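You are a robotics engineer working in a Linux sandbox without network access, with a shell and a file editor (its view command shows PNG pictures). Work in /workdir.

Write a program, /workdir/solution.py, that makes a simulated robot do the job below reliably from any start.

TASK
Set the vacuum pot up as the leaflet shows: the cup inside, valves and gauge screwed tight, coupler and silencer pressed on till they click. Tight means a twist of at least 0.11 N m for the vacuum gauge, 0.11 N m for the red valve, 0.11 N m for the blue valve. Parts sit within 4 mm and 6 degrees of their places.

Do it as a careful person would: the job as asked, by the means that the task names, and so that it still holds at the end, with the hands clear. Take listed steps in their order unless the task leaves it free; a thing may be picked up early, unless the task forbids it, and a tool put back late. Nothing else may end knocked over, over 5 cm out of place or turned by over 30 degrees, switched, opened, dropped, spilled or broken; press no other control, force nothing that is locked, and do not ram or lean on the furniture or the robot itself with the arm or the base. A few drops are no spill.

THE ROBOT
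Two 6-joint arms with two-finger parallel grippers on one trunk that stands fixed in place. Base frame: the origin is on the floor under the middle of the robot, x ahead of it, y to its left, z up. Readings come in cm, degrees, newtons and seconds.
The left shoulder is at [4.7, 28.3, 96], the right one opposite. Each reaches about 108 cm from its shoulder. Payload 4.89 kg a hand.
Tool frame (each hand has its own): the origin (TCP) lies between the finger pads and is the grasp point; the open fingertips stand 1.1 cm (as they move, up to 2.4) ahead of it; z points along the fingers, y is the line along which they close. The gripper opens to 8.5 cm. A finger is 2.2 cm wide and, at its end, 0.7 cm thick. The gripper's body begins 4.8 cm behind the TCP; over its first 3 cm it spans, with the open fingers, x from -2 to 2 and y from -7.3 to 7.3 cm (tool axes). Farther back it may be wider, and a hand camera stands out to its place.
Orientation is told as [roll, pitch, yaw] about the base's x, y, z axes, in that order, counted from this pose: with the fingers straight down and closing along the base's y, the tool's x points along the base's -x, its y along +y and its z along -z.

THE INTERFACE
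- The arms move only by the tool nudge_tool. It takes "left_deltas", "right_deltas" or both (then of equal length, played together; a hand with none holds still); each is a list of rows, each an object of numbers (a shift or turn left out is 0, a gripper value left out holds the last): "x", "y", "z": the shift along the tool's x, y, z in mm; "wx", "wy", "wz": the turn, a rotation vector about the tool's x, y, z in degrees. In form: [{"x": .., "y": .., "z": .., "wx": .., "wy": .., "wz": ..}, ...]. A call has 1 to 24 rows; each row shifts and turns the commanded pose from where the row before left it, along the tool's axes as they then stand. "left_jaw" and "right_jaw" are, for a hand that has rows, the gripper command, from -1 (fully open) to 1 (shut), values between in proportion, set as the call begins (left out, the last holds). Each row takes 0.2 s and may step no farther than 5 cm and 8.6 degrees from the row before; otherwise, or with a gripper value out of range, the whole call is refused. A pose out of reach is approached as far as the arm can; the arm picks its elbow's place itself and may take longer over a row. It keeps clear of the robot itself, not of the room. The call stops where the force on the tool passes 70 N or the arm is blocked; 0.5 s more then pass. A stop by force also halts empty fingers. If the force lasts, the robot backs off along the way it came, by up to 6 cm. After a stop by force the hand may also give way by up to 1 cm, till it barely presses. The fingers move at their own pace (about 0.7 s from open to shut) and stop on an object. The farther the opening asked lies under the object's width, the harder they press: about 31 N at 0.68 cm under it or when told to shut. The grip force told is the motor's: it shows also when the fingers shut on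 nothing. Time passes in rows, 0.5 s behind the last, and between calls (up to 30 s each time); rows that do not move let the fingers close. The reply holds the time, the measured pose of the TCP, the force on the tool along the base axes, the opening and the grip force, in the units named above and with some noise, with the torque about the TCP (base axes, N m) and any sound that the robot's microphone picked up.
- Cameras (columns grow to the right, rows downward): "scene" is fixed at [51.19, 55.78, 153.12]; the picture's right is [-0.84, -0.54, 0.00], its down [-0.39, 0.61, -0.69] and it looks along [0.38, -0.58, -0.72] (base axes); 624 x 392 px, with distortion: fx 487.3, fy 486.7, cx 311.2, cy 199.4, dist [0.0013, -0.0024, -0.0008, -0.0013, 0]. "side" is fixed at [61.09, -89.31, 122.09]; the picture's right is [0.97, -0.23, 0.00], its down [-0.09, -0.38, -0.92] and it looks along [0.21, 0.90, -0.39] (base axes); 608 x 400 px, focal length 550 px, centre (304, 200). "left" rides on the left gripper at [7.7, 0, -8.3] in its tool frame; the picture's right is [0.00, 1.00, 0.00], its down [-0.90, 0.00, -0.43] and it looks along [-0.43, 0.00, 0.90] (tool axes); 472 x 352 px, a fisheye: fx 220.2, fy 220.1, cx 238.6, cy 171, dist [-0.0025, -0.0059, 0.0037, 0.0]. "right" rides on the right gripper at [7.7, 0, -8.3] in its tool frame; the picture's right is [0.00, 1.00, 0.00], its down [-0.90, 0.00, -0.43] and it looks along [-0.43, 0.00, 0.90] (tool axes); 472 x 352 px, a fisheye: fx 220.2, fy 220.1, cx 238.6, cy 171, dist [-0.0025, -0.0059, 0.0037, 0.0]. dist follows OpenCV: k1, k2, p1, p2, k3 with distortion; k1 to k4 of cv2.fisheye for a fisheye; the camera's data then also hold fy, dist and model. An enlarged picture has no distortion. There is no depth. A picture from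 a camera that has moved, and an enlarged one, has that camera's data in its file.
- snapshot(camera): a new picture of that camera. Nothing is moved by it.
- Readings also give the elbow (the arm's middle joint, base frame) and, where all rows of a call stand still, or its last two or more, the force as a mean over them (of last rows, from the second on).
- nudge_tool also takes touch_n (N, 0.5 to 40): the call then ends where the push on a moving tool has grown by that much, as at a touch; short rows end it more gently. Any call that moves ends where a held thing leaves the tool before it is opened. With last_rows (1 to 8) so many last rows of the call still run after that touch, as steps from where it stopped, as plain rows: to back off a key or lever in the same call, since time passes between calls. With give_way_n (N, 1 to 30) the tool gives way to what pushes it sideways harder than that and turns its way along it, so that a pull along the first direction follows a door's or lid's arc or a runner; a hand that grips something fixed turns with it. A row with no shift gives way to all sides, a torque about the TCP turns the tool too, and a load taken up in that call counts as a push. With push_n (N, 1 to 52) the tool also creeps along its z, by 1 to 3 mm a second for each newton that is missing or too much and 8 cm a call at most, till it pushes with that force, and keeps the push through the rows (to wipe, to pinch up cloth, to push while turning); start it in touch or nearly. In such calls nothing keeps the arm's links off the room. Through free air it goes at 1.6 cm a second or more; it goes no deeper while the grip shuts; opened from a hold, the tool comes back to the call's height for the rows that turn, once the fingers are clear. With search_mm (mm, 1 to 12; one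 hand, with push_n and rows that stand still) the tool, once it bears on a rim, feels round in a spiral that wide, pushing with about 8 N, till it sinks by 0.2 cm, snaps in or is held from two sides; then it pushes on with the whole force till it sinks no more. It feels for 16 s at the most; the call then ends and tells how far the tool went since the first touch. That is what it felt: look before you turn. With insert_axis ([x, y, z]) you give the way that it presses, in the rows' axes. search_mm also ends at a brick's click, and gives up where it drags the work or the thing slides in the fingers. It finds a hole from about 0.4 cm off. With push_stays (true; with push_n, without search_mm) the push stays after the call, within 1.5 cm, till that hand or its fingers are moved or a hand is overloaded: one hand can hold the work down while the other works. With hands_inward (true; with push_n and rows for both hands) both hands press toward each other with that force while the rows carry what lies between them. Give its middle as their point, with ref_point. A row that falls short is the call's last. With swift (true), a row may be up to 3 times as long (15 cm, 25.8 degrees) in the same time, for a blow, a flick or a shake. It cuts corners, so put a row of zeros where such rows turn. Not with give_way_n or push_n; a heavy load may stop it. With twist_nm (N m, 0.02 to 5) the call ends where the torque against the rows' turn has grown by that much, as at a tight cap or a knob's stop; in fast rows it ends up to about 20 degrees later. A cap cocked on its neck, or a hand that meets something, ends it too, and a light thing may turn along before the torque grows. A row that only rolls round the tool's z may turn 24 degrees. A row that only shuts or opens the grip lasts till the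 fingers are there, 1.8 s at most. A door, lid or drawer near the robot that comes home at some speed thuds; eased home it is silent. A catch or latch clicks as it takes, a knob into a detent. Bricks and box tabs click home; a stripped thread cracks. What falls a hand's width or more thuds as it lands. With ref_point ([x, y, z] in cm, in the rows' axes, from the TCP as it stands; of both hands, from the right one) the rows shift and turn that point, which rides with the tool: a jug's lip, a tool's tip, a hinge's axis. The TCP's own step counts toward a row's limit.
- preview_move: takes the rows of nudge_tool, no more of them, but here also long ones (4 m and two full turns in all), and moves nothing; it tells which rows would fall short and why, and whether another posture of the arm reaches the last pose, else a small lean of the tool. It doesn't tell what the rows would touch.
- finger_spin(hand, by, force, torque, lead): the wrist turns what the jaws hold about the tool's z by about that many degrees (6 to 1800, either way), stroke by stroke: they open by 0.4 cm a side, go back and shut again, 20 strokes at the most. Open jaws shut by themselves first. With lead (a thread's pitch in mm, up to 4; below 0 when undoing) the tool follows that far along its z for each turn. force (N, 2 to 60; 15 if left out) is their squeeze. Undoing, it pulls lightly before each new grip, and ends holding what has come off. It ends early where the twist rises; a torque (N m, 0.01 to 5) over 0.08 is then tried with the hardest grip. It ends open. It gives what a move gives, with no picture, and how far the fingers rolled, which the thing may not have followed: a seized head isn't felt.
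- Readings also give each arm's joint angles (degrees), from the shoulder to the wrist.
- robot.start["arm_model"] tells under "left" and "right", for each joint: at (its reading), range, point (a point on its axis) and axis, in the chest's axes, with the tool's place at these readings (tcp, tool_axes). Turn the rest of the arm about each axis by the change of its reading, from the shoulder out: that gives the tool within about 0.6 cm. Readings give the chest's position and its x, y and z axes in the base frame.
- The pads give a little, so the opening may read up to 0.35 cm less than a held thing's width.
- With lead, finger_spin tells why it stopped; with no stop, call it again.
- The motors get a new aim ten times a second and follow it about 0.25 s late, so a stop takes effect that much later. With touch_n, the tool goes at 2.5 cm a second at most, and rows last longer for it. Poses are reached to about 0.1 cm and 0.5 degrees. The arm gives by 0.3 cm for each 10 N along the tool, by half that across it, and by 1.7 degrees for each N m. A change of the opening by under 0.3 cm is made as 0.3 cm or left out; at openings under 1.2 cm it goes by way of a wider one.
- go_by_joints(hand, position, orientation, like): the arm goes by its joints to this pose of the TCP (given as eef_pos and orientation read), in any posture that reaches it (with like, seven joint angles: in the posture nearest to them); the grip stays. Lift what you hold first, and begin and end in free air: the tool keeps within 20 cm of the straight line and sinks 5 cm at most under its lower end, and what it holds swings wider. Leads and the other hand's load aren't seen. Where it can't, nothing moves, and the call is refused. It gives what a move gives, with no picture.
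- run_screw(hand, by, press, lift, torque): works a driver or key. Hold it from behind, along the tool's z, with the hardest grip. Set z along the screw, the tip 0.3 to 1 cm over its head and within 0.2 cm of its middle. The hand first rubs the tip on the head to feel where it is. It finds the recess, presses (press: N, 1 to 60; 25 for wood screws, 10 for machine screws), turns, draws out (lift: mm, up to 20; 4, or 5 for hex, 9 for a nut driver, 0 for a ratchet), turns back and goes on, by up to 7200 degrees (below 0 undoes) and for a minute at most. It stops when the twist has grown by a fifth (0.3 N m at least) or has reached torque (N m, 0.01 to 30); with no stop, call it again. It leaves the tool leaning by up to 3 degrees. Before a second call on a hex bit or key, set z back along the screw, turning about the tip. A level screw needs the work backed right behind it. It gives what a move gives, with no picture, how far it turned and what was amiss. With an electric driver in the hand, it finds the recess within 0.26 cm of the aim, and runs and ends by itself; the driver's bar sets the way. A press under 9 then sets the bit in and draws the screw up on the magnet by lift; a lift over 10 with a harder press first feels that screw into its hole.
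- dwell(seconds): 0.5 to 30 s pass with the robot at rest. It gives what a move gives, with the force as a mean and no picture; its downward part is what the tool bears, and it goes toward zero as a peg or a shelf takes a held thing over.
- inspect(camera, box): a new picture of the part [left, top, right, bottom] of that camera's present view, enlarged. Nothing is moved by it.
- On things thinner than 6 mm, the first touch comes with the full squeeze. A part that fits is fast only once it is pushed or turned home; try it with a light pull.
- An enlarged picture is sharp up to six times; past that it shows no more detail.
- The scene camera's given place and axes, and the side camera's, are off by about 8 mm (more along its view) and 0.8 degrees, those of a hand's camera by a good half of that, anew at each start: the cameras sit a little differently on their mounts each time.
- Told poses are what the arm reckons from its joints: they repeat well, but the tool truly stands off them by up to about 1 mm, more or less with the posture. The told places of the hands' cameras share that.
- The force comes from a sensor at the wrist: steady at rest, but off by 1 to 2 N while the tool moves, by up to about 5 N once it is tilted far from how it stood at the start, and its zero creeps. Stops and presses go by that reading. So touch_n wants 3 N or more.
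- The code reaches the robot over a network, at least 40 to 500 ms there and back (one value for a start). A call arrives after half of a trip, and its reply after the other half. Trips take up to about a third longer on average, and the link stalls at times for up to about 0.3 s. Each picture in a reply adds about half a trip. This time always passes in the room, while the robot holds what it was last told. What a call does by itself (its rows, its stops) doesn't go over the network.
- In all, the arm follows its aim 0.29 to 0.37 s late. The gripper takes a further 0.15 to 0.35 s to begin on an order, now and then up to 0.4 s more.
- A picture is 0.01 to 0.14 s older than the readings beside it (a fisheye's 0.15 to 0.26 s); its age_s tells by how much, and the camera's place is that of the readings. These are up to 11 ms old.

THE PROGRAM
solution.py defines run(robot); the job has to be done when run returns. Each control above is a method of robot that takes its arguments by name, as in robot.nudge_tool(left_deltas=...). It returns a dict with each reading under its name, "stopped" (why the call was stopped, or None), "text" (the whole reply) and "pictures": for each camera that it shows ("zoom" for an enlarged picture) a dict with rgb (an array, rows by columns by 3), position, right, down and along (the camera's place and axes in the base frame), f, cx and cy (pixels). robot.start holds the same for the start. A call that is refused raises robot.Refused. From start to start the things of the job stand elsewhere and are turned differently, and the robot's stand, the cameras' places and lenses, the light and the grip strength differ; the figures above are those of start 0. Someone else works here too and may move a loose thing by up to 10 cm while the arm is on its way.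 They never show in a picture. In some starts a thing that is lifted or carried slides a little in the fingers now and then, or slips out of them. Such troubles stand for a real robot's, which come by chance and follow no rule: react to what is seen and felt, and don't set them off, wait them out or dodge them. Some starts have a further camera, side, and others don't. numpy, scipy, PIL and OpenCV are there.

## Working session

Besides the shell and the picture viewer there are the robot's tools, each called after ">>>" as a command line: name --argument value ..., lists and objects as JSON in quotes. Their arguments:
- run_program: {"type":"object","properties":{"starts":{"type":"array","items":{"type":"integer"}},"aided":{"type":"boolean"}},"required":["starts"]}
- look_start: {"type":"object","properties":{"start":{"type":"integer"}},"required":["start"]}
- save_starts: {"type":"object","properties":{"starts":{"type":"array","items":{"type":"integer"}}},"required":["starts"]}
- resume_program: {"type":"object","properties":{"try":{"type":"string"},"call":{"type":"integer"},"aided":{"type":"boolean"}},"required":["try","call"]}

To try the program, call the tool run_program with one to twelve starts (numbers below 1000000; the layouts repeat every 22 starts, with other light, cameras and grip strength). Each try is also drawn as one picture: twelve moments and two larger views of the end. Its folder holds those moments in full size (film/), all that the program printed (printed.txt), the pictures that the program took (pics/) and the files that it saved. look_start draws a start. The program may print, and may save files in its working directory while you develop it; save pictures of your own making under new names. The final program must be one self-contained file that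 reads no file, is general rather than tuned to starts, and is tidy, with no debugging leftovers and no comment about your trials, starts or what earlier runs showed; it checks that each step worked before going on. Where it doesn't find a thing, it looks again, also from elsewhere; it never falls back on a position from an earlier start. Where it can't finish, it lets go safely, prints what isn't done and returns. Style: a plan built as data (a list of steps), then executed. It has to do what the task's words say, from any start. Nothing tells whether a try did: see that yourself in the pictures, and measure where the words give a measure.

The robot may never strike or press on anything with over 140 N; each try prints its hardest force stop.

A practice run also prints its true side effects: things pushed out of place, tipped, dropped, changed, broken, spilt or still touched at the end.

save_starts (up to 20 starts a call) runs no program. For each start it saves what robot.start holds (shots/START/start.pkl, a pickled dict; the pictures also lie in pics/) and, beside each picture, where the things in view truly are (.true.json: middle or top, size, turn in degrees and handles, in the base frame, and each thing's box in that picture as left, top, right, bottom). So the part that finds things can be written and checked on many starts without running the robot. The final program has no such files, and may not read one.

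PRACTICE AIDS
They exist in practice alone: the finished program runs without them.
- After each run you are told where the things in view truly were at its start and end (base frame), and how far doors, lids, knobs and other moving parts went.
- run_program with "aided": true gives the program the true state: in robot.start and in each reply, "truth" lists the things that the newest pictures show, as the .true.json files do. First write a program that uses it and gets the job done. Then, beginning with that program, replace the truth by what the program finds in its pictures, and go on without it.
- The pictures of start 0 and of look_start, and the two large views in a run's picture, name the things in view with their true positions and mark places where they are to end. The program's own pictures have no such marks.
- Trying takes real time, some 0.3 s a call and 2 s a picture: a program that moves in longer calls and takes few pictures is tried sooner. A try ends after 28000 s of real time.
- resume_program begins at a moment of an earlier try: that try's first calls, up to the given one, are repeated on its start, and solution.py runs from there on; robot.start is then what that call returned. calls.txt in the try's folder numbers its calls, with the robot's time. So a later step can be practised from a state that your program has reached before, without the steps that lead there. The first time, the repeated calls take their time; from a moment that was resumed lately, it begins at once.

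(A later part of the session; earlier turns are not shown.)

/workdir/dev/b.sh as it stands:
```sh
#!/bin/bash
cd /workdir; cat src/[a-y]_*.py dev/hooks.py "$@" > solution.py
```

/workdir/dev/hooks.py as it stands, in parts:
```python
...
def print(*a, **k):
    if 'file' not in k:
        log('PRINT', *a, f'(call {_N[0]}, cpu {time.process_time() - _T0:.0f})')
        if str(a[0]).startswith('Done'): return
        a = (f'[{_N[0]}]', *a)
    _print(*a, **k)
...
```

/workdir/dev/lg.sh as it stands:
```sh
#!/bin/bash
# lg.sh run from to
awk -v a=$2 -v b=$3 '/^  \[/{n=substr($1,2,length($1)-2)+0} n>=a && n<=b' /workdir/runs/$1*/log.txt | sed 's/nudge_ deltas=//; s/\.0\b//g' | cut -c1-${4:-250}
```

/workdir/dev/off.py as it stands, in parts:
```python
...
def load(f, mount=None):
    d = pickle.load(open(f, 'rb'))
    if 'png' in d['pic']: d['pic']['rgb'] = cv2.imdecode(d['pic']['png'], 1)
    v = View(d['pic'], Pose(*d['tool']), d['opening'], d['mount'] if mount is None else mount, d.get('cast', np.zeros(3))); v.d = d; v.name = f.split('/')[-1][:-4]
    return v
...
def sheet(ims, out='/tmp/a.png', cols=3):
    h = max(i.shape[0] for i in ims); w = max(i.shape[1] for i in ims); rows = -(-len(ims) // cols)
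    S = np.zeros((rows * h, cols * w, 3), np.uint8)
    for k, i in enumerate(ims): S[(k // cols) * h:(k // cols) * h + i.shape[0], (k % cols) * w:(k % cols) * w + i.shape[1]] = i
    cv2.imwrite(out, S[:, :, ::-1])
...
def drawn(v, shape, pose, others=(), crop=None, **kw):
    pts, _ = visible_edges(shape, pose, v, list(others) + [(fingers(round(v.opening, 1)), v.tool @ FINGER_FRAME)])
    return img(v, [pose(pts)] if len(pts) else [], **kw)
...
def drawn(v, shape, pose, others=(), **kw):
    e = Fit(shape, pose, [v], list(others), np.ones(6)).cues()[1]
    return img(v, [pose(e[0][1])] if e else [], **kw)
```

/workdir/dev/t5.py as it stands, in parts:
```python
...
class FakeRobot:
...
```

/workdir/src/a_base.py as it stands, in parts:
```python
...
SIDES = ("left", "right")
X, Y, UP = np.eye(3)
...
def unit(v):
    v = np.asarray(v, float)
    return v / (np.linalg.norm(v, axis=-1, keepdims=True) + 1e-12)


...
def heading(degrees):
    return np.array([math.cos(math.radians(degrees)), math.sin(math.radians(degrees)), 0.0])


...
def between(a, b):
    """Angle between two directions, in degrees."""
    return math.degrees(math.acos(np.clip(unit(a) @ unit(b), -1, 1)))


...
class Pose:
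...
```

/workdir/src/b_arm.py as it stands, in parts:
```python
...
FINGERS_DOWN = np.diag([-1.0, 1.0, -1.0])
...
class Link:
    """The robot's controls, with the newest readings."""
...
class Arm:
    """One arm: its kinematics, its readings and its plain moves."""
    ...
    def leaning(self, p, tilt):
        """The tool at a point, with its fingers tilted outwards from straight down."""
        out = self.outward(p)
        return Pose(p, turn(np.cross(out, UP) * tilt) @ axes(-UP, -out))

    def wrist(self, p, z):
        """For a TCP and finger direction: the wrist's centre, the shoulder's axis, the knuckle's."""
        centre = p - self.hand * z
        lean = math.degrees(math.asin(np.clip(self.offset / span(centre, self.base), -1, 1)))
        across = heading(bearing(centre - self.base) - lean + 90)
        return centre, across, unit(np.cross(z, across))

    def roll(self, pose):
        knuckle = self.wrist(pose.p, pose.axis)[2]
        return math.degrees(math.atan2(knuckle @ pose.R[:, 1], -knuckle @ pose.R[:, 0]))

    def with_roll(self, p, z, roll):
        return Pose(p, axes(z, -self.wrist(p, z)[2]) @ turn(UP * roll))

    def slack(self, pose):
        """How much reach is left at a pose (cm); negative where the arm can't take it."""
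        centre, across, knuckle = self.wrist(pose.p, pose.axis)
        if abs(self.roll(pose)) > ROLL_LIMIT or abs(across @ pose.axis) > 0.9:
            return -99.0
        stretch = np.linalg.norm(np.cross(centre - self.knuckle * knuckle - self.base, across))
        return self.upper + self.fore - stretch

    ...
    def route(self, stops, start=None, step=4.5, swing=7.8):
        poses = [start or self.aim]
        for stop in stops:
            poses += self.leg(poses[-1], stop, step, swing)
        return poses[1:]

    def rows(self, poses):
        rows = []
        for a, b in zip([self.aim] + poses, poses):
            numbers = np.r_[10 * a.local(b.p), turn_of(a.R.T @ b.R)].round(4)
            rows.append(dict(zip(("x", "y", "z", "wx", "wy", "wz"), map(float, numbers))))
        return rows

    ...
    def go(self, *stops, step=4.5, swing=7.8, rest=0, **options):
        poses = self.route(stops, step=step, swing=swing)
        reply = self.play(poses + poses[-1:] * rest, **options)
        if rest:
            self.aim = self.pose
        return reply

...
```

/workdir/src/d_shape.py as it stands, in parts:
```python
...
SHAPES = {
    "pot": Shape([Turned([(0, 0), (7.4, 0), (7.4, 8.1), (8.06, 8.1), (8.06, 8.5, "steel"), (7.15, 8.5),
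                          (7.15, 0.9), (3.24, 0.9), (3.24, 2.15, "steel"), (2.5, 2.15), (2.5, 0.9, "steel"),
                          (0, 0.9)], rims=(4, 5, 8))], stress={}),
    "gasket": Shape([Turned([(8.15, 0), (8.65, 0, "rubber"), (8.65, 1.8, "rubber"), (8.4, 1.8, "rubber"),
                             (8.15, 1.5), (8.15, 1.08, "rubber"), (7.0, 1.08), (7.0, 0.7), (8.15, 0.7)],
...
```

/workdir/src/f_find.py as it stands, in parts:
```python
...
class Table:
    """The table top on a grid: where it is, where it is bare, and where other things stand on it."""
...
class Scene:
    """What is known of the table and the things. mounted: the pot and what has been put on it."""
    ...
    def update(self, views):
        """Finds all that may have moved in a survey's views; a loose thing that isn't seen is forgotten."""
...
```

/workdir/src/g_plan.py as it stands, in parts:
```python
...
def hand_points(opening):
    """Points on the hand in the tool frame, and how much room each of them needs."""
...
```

```bash
cd /workdir && grep -h 'out of reach' runs/019_start*/log.txt | grep '^  \[' | sed -E 's/F \[.*\| //' | cut -c1-520 | awk '!s[$3$6$7]++' | head -12; python - <<'EOF'
import pickle,numpy as np
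s=pickle.load(open('/workdir/shots/0/start.pkl','rb'))
m=s['arm_model']['right']
for k in m: print(k, m[k])
EOF
```

```text
  [452] 1269.0 R nudge_ right=5 [88.35, -32.89, 78.2] [15.1, -16.6, 122.7] right hand out of reach, approached as far as the arm can: row 1 (row 1: joint 3 at its end (1 is at the shoulder); short by 0.8 cm and 0.0 degrees)
  [453] 1270.2 R nudge_ right=5 [88.45, -32.92, 78.75] [14.8, -16.4, 122.8] right hand out of reach, approached as far as the arm can: row 1 (row 1: joint 3 at its end (1 is at the shoulder); short by 0.8 cm and 0.0 degrees)
  [208] 466.4 L nudge_ left=5 [89.63, 33.3, 88.65] [1.7, -67.6, 64.3] left hand out of reach, approached as far as the arm can: row 2 (row 2: the arm would meet the robot's body; short by 0.4 cm and 0.0 degrees)
at [-2.68, 3.95, 0.0, 107.75, 111.74, 90.0, -2.61]
range [[-170.0, 170.0], [-95.0, 112.0], [0.0, 0.0], [2.0, 164.0], [-66.0, 273.0], [-170.0, 170.0], [-175.0, 175.0]]
point [[6.0, -42.0, 0.0], [6.64, -28.22, 0.0], [6.64, -28.22, 0.0], [8.95, -41.44, 42.4], [45.34, -43.14, 27.91], [45.93, -30.45, 27.91], [55.93, -30.92, 17.92]]
axis [[0.0, 0.0, 1.0], [0.0467, 0.9989, 0.0], [0.0, 0.0, 0.0], [0.0467, 0.9989, 0.0], [-0.0467, -0.9989, 0.0], [-0.9989, 0.0467, -0.0008], [0.0008, 0.0, -1.0]]
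slides [False, False, False, False, False, False, False]
tcp [55.94, -30.92, 3.71]
tool_axes [[-1.0, 0.0012, -0.0008], [0.0012, 1.0, 0.0], [0.0008, 0.0, -1.0]]
```

```bash
cd /workdir && dev/lg.sh 019_start0 484 497 200 | grep -v SEARCH; dev/lg.sh 019_start0 545 566 260 | grep -v SEARCH
```

```text
  [484] 1341.7 R nudge_ right=1 jaw=0.24 [87.08, -35.35, 84.99] [-0.2, -14.4, 94.6] F [-0.6, 0.1, 0.4] M [-0.06, -0.07, 0.02] w 3.24 0.1 | 
  [485] 1344 R nudge_ right=7 [86.82, -31.56, 81.18] [-0.2, 5, 124.7] F [-0.8, -0.2, -0.3] M [0.01, -0.1, 0] w 3.24 0.1 | 
CONFIRM coupler [ 86.71 -31.41  75.1 ] t91 ERR [ 0.11 -0.01  0.1 ] dt-0 v486
  [487] 1346.6 R nudge_ right=3 [86.88, -31.65, 79.73] [0.3, 5.5, 124.7] F [-0.9, -0.3, 0.5] M [0.04, -0.1, 0.02] w 3.24 0 | 
  [488] 1349.1 R nudge_ right=8 touch_n=5 [87.02, -31.88, 77.23] [-0.2, 5.5, 124.6] F [-0.6, -0.4, 0.3] M [0.05, -0.07, -0.01] w 3.24 0 | 
  [489] 1350.8 R nudge_ right=1 jaw=1 [87.02, -31.87, 77.24] [-0.2, 5.5, 124.6] F [-0.4, -0.1, 0] M [0.03, -0.03, 0] w 1.95 31.4 | 
  [490] 1352.1 R nudge_ right=2 [87.02, -31.87, 77.24] [-0.2, 5.5, 124.6] F [-0.8, -0.5, 0.2] M [0.07, -0.08, 0] w 1.95 30.5 | 
  [491] 1354 R nudge_ right=5 [87.02, -31.89, 79.74] [-0.2, 5.5, 124.6] F [-0.1, -0.5, -0.9] M [0.06, -0.01, -0.02] w 1.95 30.8 | 
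  [492] 1359.9 R nudge_ right=24 [87.94, -22.55, 96.48] [-6, -76.2, 50.3] F [1.2, -0.5, 0.7] M [-0.05, 0.15, 0.28] w 1.95 31.1 | 
  [493] 1361.8 R nudge_ right=5 [88.12, -21.52, 93.52] [-4.3, -84.9, 49] F [1.4, -1, 0.3] M [-0.01, 0.1, 0.37] w 1.95 30.9 | 
CONFIRM red valve [ 89.66 -19.82  87.44] t0 ERR [ 0.06 -0.02  0.14] dt0 v494
INHAND 0.47 before coupler [ 89.63 -20.02  94.08] t0 ERR [-0.07 -0.12 -0.02] dt-1 | after coupler [ 89.81 -19.8   94.14] t6 ERR [0.11 0.1  0.04] dt5 v495
  [496] 1365.5 R nudge_ right=3 [87.97, -21.75, 93.32] [134.7, -89.2, -89.6] F [2.1, -0.5, 0.3] M [0, 0.06, 0.41] w 1.95 30.9 | 
INHAND 1.07 before coupler [ 89.61 -20.08  94.18] t0 ERR [0.11 0.12 0.08] dt-5 | after coupler [ 89.99 -19.66  93.98] t13 ERR [ 0.49  0.54 -0.12] dt8 v497
TROUBLE there is no clear way for the arm @ plan_way<travel<insert<<genexpr><seat<run
PRINT Trouble with the coupler clicked onto the red valve: there is no clear way for the arm. (call 497, cpu 260)
  [547] 1482.2 R nudge_ right=4 [80.36, -16.87, 92.03] [9.7, -86, -9.3] F [0.2, -2.3, 0.1] M [0.1, 0.01, 0.4] w 1.76 30.4 | 
  [548] 1485.5 R nudge_ right=12 touch_n=4 [80.31, -16.78, 90.31] [11.1, -86.3, -11.2] F [0, -2, 0.8] M [0.09, -0.03, 0.37] w 1.76 31.3 | stopped in row 12 (right hand): the force on the tool changed by as much as was asked; the commanded pose now lies on the 
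  [549] 1487 R nudge_ right=1 jaw=0.31 [80.31, -16.78, 90.31] [6.1, -85.9, -6.3] F [0, -2.7, 0.4] M [0.1, 0.03, 0.47] w 2.96 0.1 | 
  [550] 1488.9 R nudge_ right=5 [76.36, -16.72, 90.59] [6.1, -85.9, -6.3] F [0.3, -2.1, -0.3] M [0.1, -0.09, 0.36] w 2.96 0 | 
  [551] 1492.5 R nudge_ right=12 [78.72, -15.57, 100.7] [0.3, -14.2, -19.8] F [-1.2, -0.6, 0.1] M [0.07, -0.16, 0.01] w 2.96 0.1 | 
  [552] 1494.4 R nudge_ right=1 jaw=-1 [78.72, -15.57, 100.71] [0.3, -14.2, -19.8] F [-1.2, -0.4, 0.2] M [0.05, -0.16, 0.01] w 8.5 0.1 | 
  [555] 1498.5 R nudge_ right=12 [80.18, -20.09, 100.76] [-0.3, -14.4, 55.2] F [-0.4, 0.5, 0.7] M [-0.12, 0.01, 0.01] w 8.5 0.1 | 
EXAMINE blue valve [ 82.69 -16.62  87.4 ] t1 ERR [ 0.09 -0.02  0.1 ] dt1 0.34+0.64 moved 0.03 v553 v556
EXAMINE silencer [ 82.53 -16.82  90.89] t1 ERR [ 0.03 -0.02  0.19] dt1 0.67+0.66 moved 0.22 v554 v557
  [558] 1505.2 R nudge_ right=1 jaw=1 [80.18, -20.08, 100.76] [-0.3, -14.4, 55.2] F [-0.6, 0.3, 0.5] M [-0.08, -0.04, 0] w 0 25.1 | 
  [559] 1508 R nudge_ right=9 [82.53, -16.78, 97.08] [0.1, 0, 3.6] F [-0.5, -0.4, 0.1] M [0.03, -0.06, 0.01] w 0 25.1 | 
  [560] 1509.6 R nudge_ right=3 [82.58, -16.87, 95.86] [0.1, 0, 3.1] F [-0.1, -0.1, 0.6] M [-0.01, -0.01, 0] w 0 25.4 | 
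  [561] 1511.8 R nudge_ right=7 touch_n=3 [82.49, -16.77, 94.86] [0.1, 0, 3.1] F [-0.2, -0.5, 1.2] M [0.05, -0.01, 0.01] w 0 20.9 | stopped in row 7 (right hand): the force on the tool changed by as much as was asked; the commanded pose now lies on the row's l
  [562] 1513.3 R nudge_ right=3 push_n=14 [82.58, -16.76, 94.82] [0, -0.3, 3.1] F [-1.4, -0.4, 13] M [-0.03, 0.03, 0.01] w 0 21.2 | 
  [563] 1514.9 R nudge_ right=3 push_n=24 [82.56, -16.76, 94.73] [0, -0.4, 3.1] F [-3.9, -1.3, 22.3] M [-0.01, 0.11, -0.02] w 0 20.9 | heard: snap
  [564] 1516.4 R nudge_ right=3 push_n=34 [82.56, -16.76, 94.72] [0, -0.6, 3.1] F [-5.3, -1.7, 32.4] M [-0.04, 0.18, -0.01] w 0 20.5 | 
  [565] 1518.3 R nudge_ right=5 [82.54, -16.8, 95.38] [0.2, 0.1, 3.1] F [-0.5, -0.3, -0.1] M [0.04, -0.04, -0.01] w 0 24.4 | 
TROUBLE the right arm fell short: out of reach @ move<press<run<run<<module><_run_code
PRINT Trouble with the silencer clicked onto the blue valve: the right arm fell short: out of reach. (call 565, cpu 293)
  [566] 1520.2 R nudge_ right=5 [82.56, -16.76, 99.32] [0.2, 0.1, 3.1] F [-0.3, 0.2, -0.2] M [-0.04, 0, -0.01] w 0 25 | 
```

```bash
cd /workdir && dev/lg.sh 019_start0 604 626 200 | grep -v SEARCH; grep -h -m2 'commanded pose now' runs/019_start0/log.txt | sed -E 's/.*\| //'; dev/lg.sh 019_start1 226 261 190 | grep -v SEARCH | grep -v 'nudge_ .*| $'; dev/lg.sh 019_start1 236 241 190
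```

```text
  [604] 1603.2 R nudge_ right=24 [88.09, -22.52, 96.54] [-5.7, -76.1, 50] F [1, -0.5, 0.3] M [-0.02, 0.12, 0.29] w 1.95 30.8 | 
  [605] 1605.1 R nudge_ right=5 [88.17, -21.43, 93.57] [0.3, -84.5, 44.6] F [1.7, -0.4, 0.6] M [-0.07, 0.14, 0.37] w 1.95 31.1 | 
CONFIRM red valve [ 89.68 -19.81  87.45] t0 ERR [ 0.08 -0.01  0.15] dt0 v606
INHAND 0.30 before coupler [ 89.66 -19.95  94.12] t1 ERR [-0.04 -0.15  0.02] dt-0 | after coupler [ 89.86 -19.7   94.28] t4 ERR [0.16 0.1  0.18] dt3 v607
  [608] 1609.1 R nudge_ right=4 [87.95, -21.83, 92.03] [8.6, -88.9, 36.3] F [2.1, -0.6, -0.1] M [0.03, 0.02, 0.43] w 1.95 30.6 | 
  [609] 1612.1 R nudge_ right=11 touch_n=4 [88, -21.76, 90.49] [-1.3, -88.7, 46.7] F [1.9, -0.5, 1.9] M [0.08, 0.01, 0.42] w 1.95 30.4 | stopped in row 11 (right hand): the force on the tool changed b
  [610] 1613.8 R nudge_ right=1 jaw=0.24 [88, -21.76, 90.49] [0.4, -88.6, 45] F [2.1, -0.9, 0.2] M [0.04, 0.01, 0.46] w 3.28 0 | 
  [611] 1615.7 R nudge_ right=5 [85.21, -24.54, 90.54] [-0.2, -88.6, 45.6] F [2, -0.2, 0.1] M [0.06, 0.01, 0.37] w 3.28 0 | 
  [612] 1619.2 R nudge_ right=12 [86.1, -21.89, 101.32] [0, -14.5, 26.5] F [-0.3, 0, 0.2] M [-0.01, -0.02, 0.02] w 3.28 0 | 
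  [613] 1621 R nudge_ right=1 jaw=-1 [86.1, -21.9, 101.34] [0, -14.5, 26.5] F [-0.2, -0.3, 0.7] M [0.02, 0.01, 0.01] w 8.5 0.1 | 
  [616] 1625 R nudge_ right=12 [87.02, -17.1, 101.41] [0.2, -14.3, -48.1] F [-0.5, -0.6, -0.2] M [0.05, -0.06, 0.01] w 8.5 0.1 | 
EXAMINE red valve [ 89.72 -19.85  87.38] t0 ERR [ 0.12 -0.05  0.08] dt0 0.32+0.49 moved 0.09 v614 v617
EXAMINE coupler [ 89.67 -20.12  91.25] t0 ERR [ 0.07 -0.02  0.05] dt0 0.40+0.60 moved 0.06 v615 v618
  [619] 1632.1 R nudge_ right=1 jaw=1 [87.02, -17.1, 101.42] [0.2, -14.3, -48] F [-0.7, -1.1, -0.1] M [0.11, -0.08, 0.03] w 0 25 | 
  [620] 1634.8 R nudge_ right=9 [89.6, -20.15, 97.9] [-0.5, 0, -0.5] F [-0.4, 0, 0.1] M [-0.02, -0.02, 0] w 0 24.7 | 
  [621] 1636.2 R nudge_ right=3 [89.69, -20.06, 96.7] [-0.1, 0.2, -0.6] F [-0.4, 0.1, -0.1] M [-0.02, -0.02, 0] w 0 25.2 | 
  [622] 1638.5 R nudge_ right=7 touch_n=3 [89.74, -20.14, 95.85] [0.1, -0.1, -0.2] F [-0.8, 0.5, 1.1] M [-0.09, -0.08, 0.01] w 0 24.7 | stopped in row 7 (right hand): the force on the tool changed by 
  [623] 1640 R nudge_ right=3 push_n=14 [89.75, -20.14, 95.82] [0.1, -0.4, -0.2] F [-1.3, -0.1, 13.5] M [-0.05, -0.04, 0.01] w 0 20.7 | 
  [624] 1641.5 R nudge_ right=3 push_n=24 [89.72, -20.13, 95.72] [0.2, -0.6, -0.2] F [-1, 0.5, 22.4] M [-0.07, 0.05, 0] w 0 21.3 | heard: snap
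  [625] 1643 R nudge_ right=3 push_n=34 [89.72, -20.11, 95.72] [0.2, -0.8, -0.2] F [-2.5, -0.8, 33.9] M [-0.05, 0.19, 0.01] w 0 21.2 | 
  [626] 1644.9 R nudge_ right=5 [89.72, -20.14, 96.24] [0.3, 0, -0.2] F [-0.5, 0.2, 0.1] M [-0.05, -0.06, 0.01] w 0 24.9 | 
TROUBLE the right arm fell short: out of reach @ move<press<run<run<<module><_run_code
PRINT Trouble with the coupler clicked onto the red valve: the right arm fell short: out of reach. (call 626, cpu 323)
stopped in row 15 (left hand): the force on the tool changed by as much as was asked; the commanded pose now lies on the row's line, as far along as the tool got
stopped in row 11 (left hand): the force on the tool changed by as much as was asked; the commanded pose now lies on the row's line, as far along as the tool got
EXAMINE lid [86.77 31.61 84.69] t0 ERR [-0.03  0.01 -0.01] dt0 0.70+0.87 moved 0.06 v230 v233
EXAMINE red valve [83.14 29.31 87.61] t0 ERR [0.04 0.01 0.01] dt0 0.45+0.58 moved 0.03 v231 v234
  [239] 522.9 L nudge_ left=1 jaw=0.55 [83.09, 29.11, 91.12] [-0.1, 0.3, 5.7] F [0.3, 0.2, 0] M [-0.04, 0.07, -0.02] w 2.89 0.1 | stopped in row 1 (left hand): the held thing left the tool; 
TROUBLE the fingers did not get hold of the red valve @ tighten<run<run<<module><_run_code<_run_module_as_main
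PRINT Trouble with the red valve tight on the red stud: the fingers did not get hold of the red valve. (call 240, cpu 138)
PLAN gauge NONE 0s
PLAN gauge NONE 0s
TROUBLE the gauge can't be taken where it lies @ plan<set_aside<make_room<seat<run<run
TROUBLE the gauge can't be taken where it lies @ make_room<seat<run<run<<module><_run_code
PRINT Trouble with the gauge tight on the black stud: the gauge can't be taken where it lies. (call 261, cpu 153)
  [236] 516.7 L nudge_ left=11 [83.13, 29.05, 94.27] [0, 0.3, 5.7] F [-0.2, 0.5, 0.3] M [-0.07, 0, -0.03] w 3.4 0 | 
  [237] 518.1 L nudge_ left=3 [83.03, 29.01, 93.34] [0, -0.3, 5.2] F [0.3, 0.1, 0.4] M [-0.03, 0.08, 0] w 3.4 0.1 | 
  [238] 520.3 L nudge_ left=7 touch_n=5 [83.1, 29.14, 91.12] [0, 0.3, 5.7] F [0.4, 0, 0.3] M [0, 0.09, -0.01] w 3.4 0.2 | 
  [239] 522.9 L nudge_ left=1 jaw=0.55 [83.09, 29.11, 91.12] [-0.1, 0.3, 5.7] F [0.3, 0.2, 0] M [-0.04, 0.07, -0.02] w 2.89 0.1 | stopped in row 1 (left hand): the held thing left the tool; 
  [240] 524.7 L nudge_ left=1 jaw=0.2 [83.09, 29.11, 91.12] [-0.1, 0.3, 5.7] F [0.3, 0.1, 0.3] M [-0.03, 0.07, -0.02] w 3.37 0.1 | 
TROUBLE the fingers did not get hold of the red valve @ tighten<run<run<<module><_run_code<_run_module_as_main
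PRINT Trouble with the red valve tight on the red stud: the fingers did not get hold of the red valve. (call 240, cpu 138)
  [241] 526.5 L nudge_ left=5 [83.09, 29.11, 95.12] [-0.1, 0.3, 5.7] F [0.4, 0.2, 0.1] M [-0.05, 0.09, -0.02] w 3.37 0 | 
```

```bash
cd /workdir && cat > dev/e13.py <<'EOF'

def run(robot):
    link = Link(robot); arms = [Arm(link, s) for s in SIDES]
    rng = np.random.default_rng(int(abs(robot.start['left_eef_pos'][1] * 100)))
    out = []
    for arm in arms: arm.go(arm.parking, rest=2)
    for arm in arms:
        k = 0
        while k < 220:
            p = np.array([rng.uniform(60, 98), rng.uniform(-40, 40), rng.uniform(77, 100)])
            tilt, az = rng.uniform(20, 92), rng.uniform(-180, 180)
            z = heading(az) * math.sin(math.radians(tilt)) - UP * math.cos(math.radians(tilt))
            P = arm.with_roll(p, z, rng.uniform(-165, 165))
            if arm.slack(P) < 0.3: continue
            k += 1
            mid = arm.with_roll(arm.leaning(p, 0).p * .8 + .2 * arm.parking.p, unit(z - UP), arm.roll(P) / 2)
            poses = arm.route([P], step=40, swing=25)
            try: rep = robot.preview_move(**{arm.side + '_deltas': arm.rows(poses)})
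            except robot.Refused as e: out.append((arm.side, P.p, P.R, 'REFUSED ' + str(e), [])); continue
            out.append((arm.side, P.p, P.R, rep['text'], [(q.p, q.R) for q in poses]))
    pickle.dump(out, open('prev.pkl', 'wb'))
EOF
dev/b.sh dev/e13.py
```

```text
(no output)
```

>>> run_program --starts '[0,1,2]'

```text
start 0: the program ran to its end; ended at 116 s after 442 calls; force stops 0; side effects: none; picture: runs/020_start0/film.png
truly, at the start (base frame, cm): vacuum pot middle [94.4, -8.1, 78.2], turned 49.0 degrees; silicone cup middle [72.9, 21.2, 77.0], turned 102.0 degrees; gasket middle [88.6, 19.0, 74.9], turned -84.0 degrees; pot lid middle [94.1, -31.5, 75.8], turned 5.0 degrees; red valve middle [70.5, -6.1, 75.2], turned -161.0 degrees; blue valve middle [71.0, 10.8, 75.0], turned 170.0 degrees; vacuum gauge middle [76.9, 2.4, 77.6], turned -69.0 degrees; hose coupler middle [75.3, -29.8, 75.0], turned -14.0 degrees; silencer middle [78.1, -31.6, 74.8], turned -57.0 degrees; fittings board middle [75.3, -12.0, 74.9], turned -90.0 degrees
truly, at the end (base frame, cm): vacuum pot middle [94.4, -8.1, 78.2], turned 49.0 degrees; silicone cup middle [72.9, 21.2, 77.0], turned 102.0 degrees; gasket middle [88.6, 19.0, 74.9], turned -84.0 degrees; pot lid middle [94.1, -31.5, 75.8], turned 5.0 degrees; red valve middle [70.5, -6.1, 75.2], turned -161.0 degrees; blue valve middle [71.0, 10.8, 75.0], turned 170.0 degrees; vacuum gauge middle [76.9, 2.4, 77.6], turned -69.0 degrees; hose coupler middle [75.3, -29.8, 75.0], turned -14.0 degrees; silencer middle [78.1, -31.6, 74.8], turned -57.0 degrees; thumb nut middle [87.5, 57.0, 85.3], turned -90.0 degrees

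start 1: the program ran to its end; ended at 54 s after 442 calls; force stops 0; side effects: none; picture: runs/020_start1/film.png
truly, at the start (base frame, cm): vacuum pot middle [90.0, -0.4, 78.2], turned -97.0 degrees; silicone cup middle [75.6, 16.8, 77.0], turned -89.0 degrees; gasket middle [93.9, 24.2, 74.9], turned -96.0 degrees; pot lid middle [90.3, -21.7, 75.8], turned -84.0 degrees; red valve middle [74.9, 22.1, 75.0], turned -19.0 degrees; blue valve middle [76.4, -12.5, 75.9], turned 83.0 degrees; vacuum gauge middle [70.9, 10.6, 75.9], turned 174.0 degrees; hose coupler middle [70.7, -27.5, 75.0], turned 137.0 degrees; silencer middle [69.4, -10.8, 74.8], turned 135.0 degrees; fittings board middle [75.3, -7.0, 74.9], turned -90.0 degrees
truly, at the end (base frame, cm): vacuum pot middle [90.0, -0.4, 78.2], turned -97.0 degrees; silicone cup middle [75.6, 16.8, 77.0], turned -89.0 degrees; gasket middle [93.9, 24.2, 74.9], turned -96.0 degrees; pot lid middle [90.3, -21.7, 75.8], turned -84.0 degrees; red valve middle [74.9, 22.1, 75.0], turned -19.0 degrees; blue valve middle [76.4, -12.5, 75.9], turned 83.0 degrees; vacuum gauge middle [70.9, 10.6, 75.9], turned 174.0 degrees; hose coupler middle [70.7, -27.5, 75.0], turned 137.0 degrees; silencer middle [69.4, -10.8, 74.8], turned 135.0 degrees

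start 2: the program ran to its end; ended at 92 s after 442 calls; force stops 0; side effects: none; picture: runs/020_start2/film.png
truly, at the start (base frame, cm): vacuum pot middle [86.3, -14.7, 78.2], turned -90.0 degrees; silicone cup middle [78.6, 0.6, 77.0], turned -48.0 degrees; gasket middle [86.4, 18.9, 74.9], turned -104.0 degrees; pot lid middle [89.1, -33.3, 75.8], turned -86.0 degrees; red valve middle [68.7, 15.7, 75.0], turned -179.0 degrees; blue valve middle [89.7, 4.8, 75.0], turned 84.0 degrees; vacuum gauge middle [74.3, -36.4, 76.7], turned -13.0 degrees; hose coupler middle [74.4, -17.5, 75.2], turned 18.0 degrees; silencer middle [66.0, 2.0, 74.8], turned 55.0 degrees; thumb nut middle [82.5, 52.0, 85.3], turned -90.0 degrees; clogged roller middle [82.5, 52.0, 80.7], turned -90.0 degrees; fittings board middle [70.3, -17.0, 74.9], turned -90.0 degrees
truly, at the end (base frame, cm): vacuum pot middle [86.3, -14.7, 78.2], turned -90.0 degrees; silicone cup middle [78.6, 0.6, 77.0], turned -48.0 degrees; gasket middle [86.4, 18.9, 74.9], turned -104.0 degrees; pot lid middle [89.1, -33.3, 75.8], turned -86.0 degrees; red valve middle [68.7, 15.7, 75.0], turned -179.0 degrees; blue valve middle [89.7, 4.8, 75.0], turned 84.0 degrees; vacuum gauge middle [74.3, -36.4, 76.7], turned -13.0 degrees; hose coupler middle [74.4, -17.5, 75.2], turned 18.0 degrees; silencer middle [66.0, 2.0, 74.8], turned 55.0 degrees; thumb nut middle [82.5, 52.0, 85.3], turned -90.0 degrees; scrap tray middle [75.0, 64.0, 75.6], turned -90.0 degrees; clogged roller middle [82.5, 52.0, 80.7], turned -90.0 degrees
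```

```bash
cd /workdir && cat > dev/t7.py <<'EOF'
from t5 import *
import re
link=Link(FakeRobot(0)); arms={s:Arm(link,s) for s in SIDES}
D=sum((pickle.load(open(f,'rb')) for f in glob.glob('/workdir/runs/020_*/prev.pkl')),[])
C=Counter(re.sub(r'[-\d.]+','#',d[3])[:230] for d in D)
for k,v in C.most_common(9): print(v,repr(k))
EOF
cd dev && python t7.py
```

```text
1307 'every row is in reach'
7 "left hand would fall short: row # (row #: the arm would meet the robot's body; short by # cm and # degrees; no clear posture reaches the last pose from here; it does with the tool turned by [#, #, #] degrees about the base axes)"
4 "right hand would fall short: row # (row #: the arm would meet the robot's body; short by # cm and # degrees; no clear posture reaches the last pose from here; it does with the tool turned by [#, #, #] degrees about the base axes)"
1 "left hand would fall short: row # (row #: the arm would meet the robot's body; short by # cm and # degrees; another posture of the arm reaches the last pose)"
1 "right hand would fall short: row # (row #: the arm would meet the robot's body; short by # cm and # degrees; another posture of the arm reaches the last pose)"
```

```bash
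cd /workdir && cat >> dev/t7.py <<'EOF'
rows=[]
for side,p,R,text,poses in D:
    a=arms[side]; P=Pose(p,R); c,across,kn=a.wrist(P.p,P.axis)
    fold=np.sign(a.offset)*(across@P.axis)
    # forearm
    w1=c-a.knuckle*kn-a.offset*across; d=w1-a.base; d-=across*(d@across); L=np.linalg.norm(d)
    al=math.acos(np.clip((a.upper**2+L*L-a.fore**2)/(2*a.upper*L),-1,1)); u=d/L; n=np.cross(u,across); n*=np.sign(n[2])
    elbow=a.base+a.upper*(u*math.cos(al)+n*math.sin(al))
    pts=P(hand_points(8.5)[0]); v=w1-elbow; t=np.clip((pts-elbow)@v/(v@v),0,1); dist=np.linalg.norm(pts-elbow-t[:,None]*v,axis=1).min()
    rows.append((text!='every row is in reach',fold,dist,a.roll(P),between(P.axis,-UP),a.slack(P),side=='left', between(P.axis,-v)))
rows=np.array(rows); print(rows[rows[:,0]>0].round(2)); ok=rows[rows[:,0]==0]; print(np.percentile(ok[:,1],[0,1,2,5,10]),np.percentile(ok[:,2],[0,1,2,5,10]))
P=Pose([89.63,33.3,88.65],Rotation.from_euler('xyz',[1.7,-67.6,64.3],degrees=True).as_matrix()@FINGERS_DOWN);a=arms['left'];print(np.sign(a.offset)*(a.wrist(P.p,P.axis)[1]@P.axis),a.roll(P))
EOF
cd dev && python t7.py | tail -n +6
```

```text
[[   1.     -0.84    4.08  113.76   87.4     0.34    1.     57.23]
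 [   1.     -0.89    6.31 -101.41   77.58    0.41    1.     68.54]
 [   1.     -0.88    6.01 -108.25   61.72   17.68    0.    110.44]
 [   1.     -0.88    6.61  110.58   76.96   11.43    0.     75.92]
 [   1.     -0.88    6.15  120.82   63.31   10.54    1.     95.04]
 [   1.     -0.87    5.93  134.62   86.35   31.24    1.    105.21]
 [   1.     -0.87    6.18  139.39   62.07   21.56    1.    115.13]
 [   1.     -0.83    6.91  118.73   57.77   13.41    1.    112.62]
 [   1.     -0.88    6.1   -52.55   61.41    5.93    1.    101.39]
 [   1.     -0.9     5.91   81.75   64.09    1.48    0.     94.31]
 [   1.     -0.86    6.93   97.25   58.94   19.37    1.    112.05]
 [   1.     -0.88    5.98 -114.71   62.52   25.02    0.    110.45]
 [   1.     -0.85    4.91   56.27   86.71   33.01    0.    100.  ]]
[-0.898 -0.859 -0.823 -0.758 -0.659] [1.535 3.356 4.612 6.026 7.099]
-0.9039366766842782 -59.8435994687566
```

```bash
cd /workdir && cat >> dev/off.py <<'EOF'
def V(run, name): return load(glob.glob(f'/workdir/runs/{run}*/{name}.pkl')[0]) if '_' in run else None
def state(run, n, tag=''):
    d = pickle.load(open(sorted(glob.glob(f'/workdir/runs/{run}/s{n:03d}_{tag}*.pkl'))[0], 'rb'))
    return revive(d, run, n)
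def revive(d, run, n):
    ups = [f for f in sorted(glob.glob(f'/workdir/runs/{run}/s*_update.pkl')) if int(f.split('/')[-1][1:].split('_')[0]) <= n]
    t = Table.__new__(Table); t.__dict__.update(pickle.load(open(ups[-1], 'rb'))['table'])
    sc = Scene(t); sc.poses = {k: Pose(*v) for k, v in d['poses'].items()}; sc.mounted = d['mounted']; sc.home = d['home']
    d['scene'] = sc; d['V'] = [load(f'/workdir/runs/{run}/{v}.pkl') for v in d.get('views', [])]
    for k in ('guess', 'found'):
        if k in d: d[k] = Pose(*d[k])
    return d
def states(pattern, tag):
    for f in sorted(glob.glob(f'/workdir/runs/{pattern}/s*_{tag}*.pkl')):
        run, n = f.split('/')[-2], int(f.split('/')[-1][1:].split('_')[0])
        d = revive(pickle.load(open(f, 'rb')), run, n); d['id'] = f'{run}:{n}'; yield d
EOF
cat > /tmp/x.py <<'EOF'
from off import *
ims=[]
for run,n in (('019_start0',63),('019_start0',256),('019_start0',305),('019_start5',299),('019_start0',405),('019_start1',450)):
    d=state(run,n,'inhand'); v=d['V'][0]
    ims.append(drawn(v,SHAPES[d['name']],d['guess'],sc=420/v.size[0],label=d['name']))
sheet(ims)
EOF
cd dev && PYTHONPATH=. python /tmp/x.py
```

```text
Traceback (most recent call last):
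  File "/tmp/x.py", line 1, in <module>
    from off import *
  File "/workdir/dev/off.py", line 2, in <module>
    exec(''.join(open(f).read() for f in sorted(glob.glob('/workdir/src/[a-y]_*.py'))))
    ~~~~^^^^^^^^^^^^^^^^^^^^^^^^^^^^^^^^^^^^^^^^^^^^^^^^^^^^^^^^^^^^^^^^^^^^^^^^^^^^^^^
  File "<string>", line 8, in <module>
ModuleNotFoundError: No module named 'cv2'
```

View /tmp/a.png

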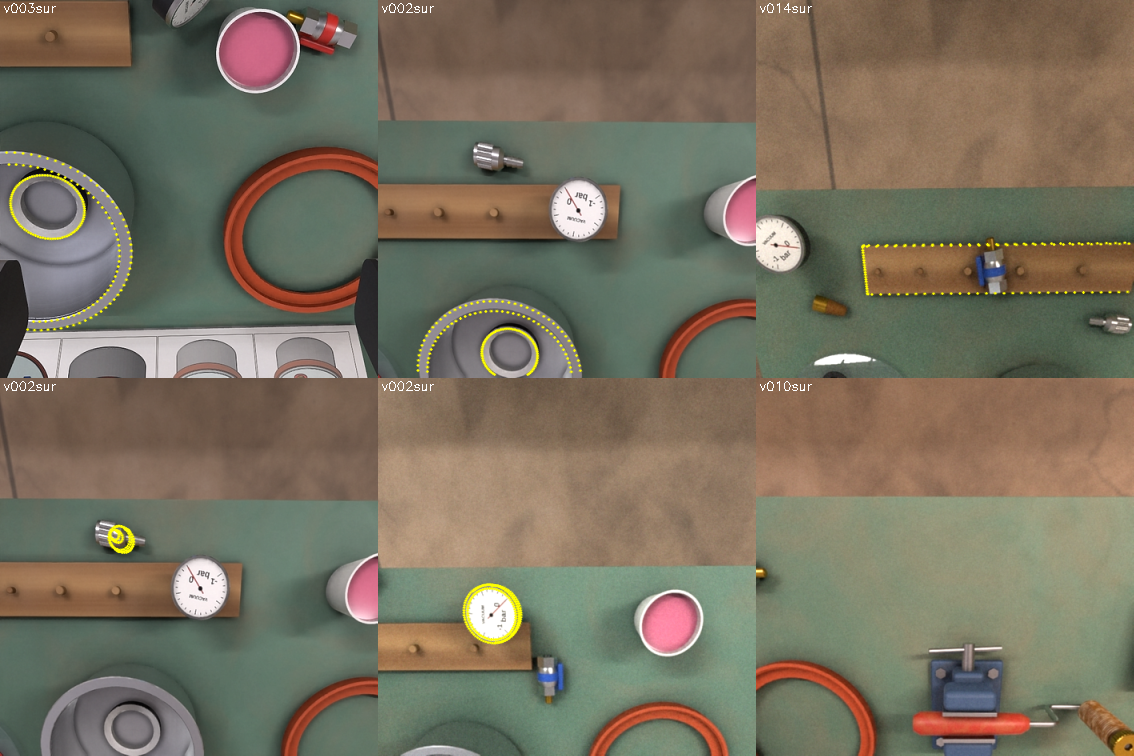

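```bash
cd /workdir/dev && cp /tmp/x.py x.py && python x.py
```

```text
(no output)
```

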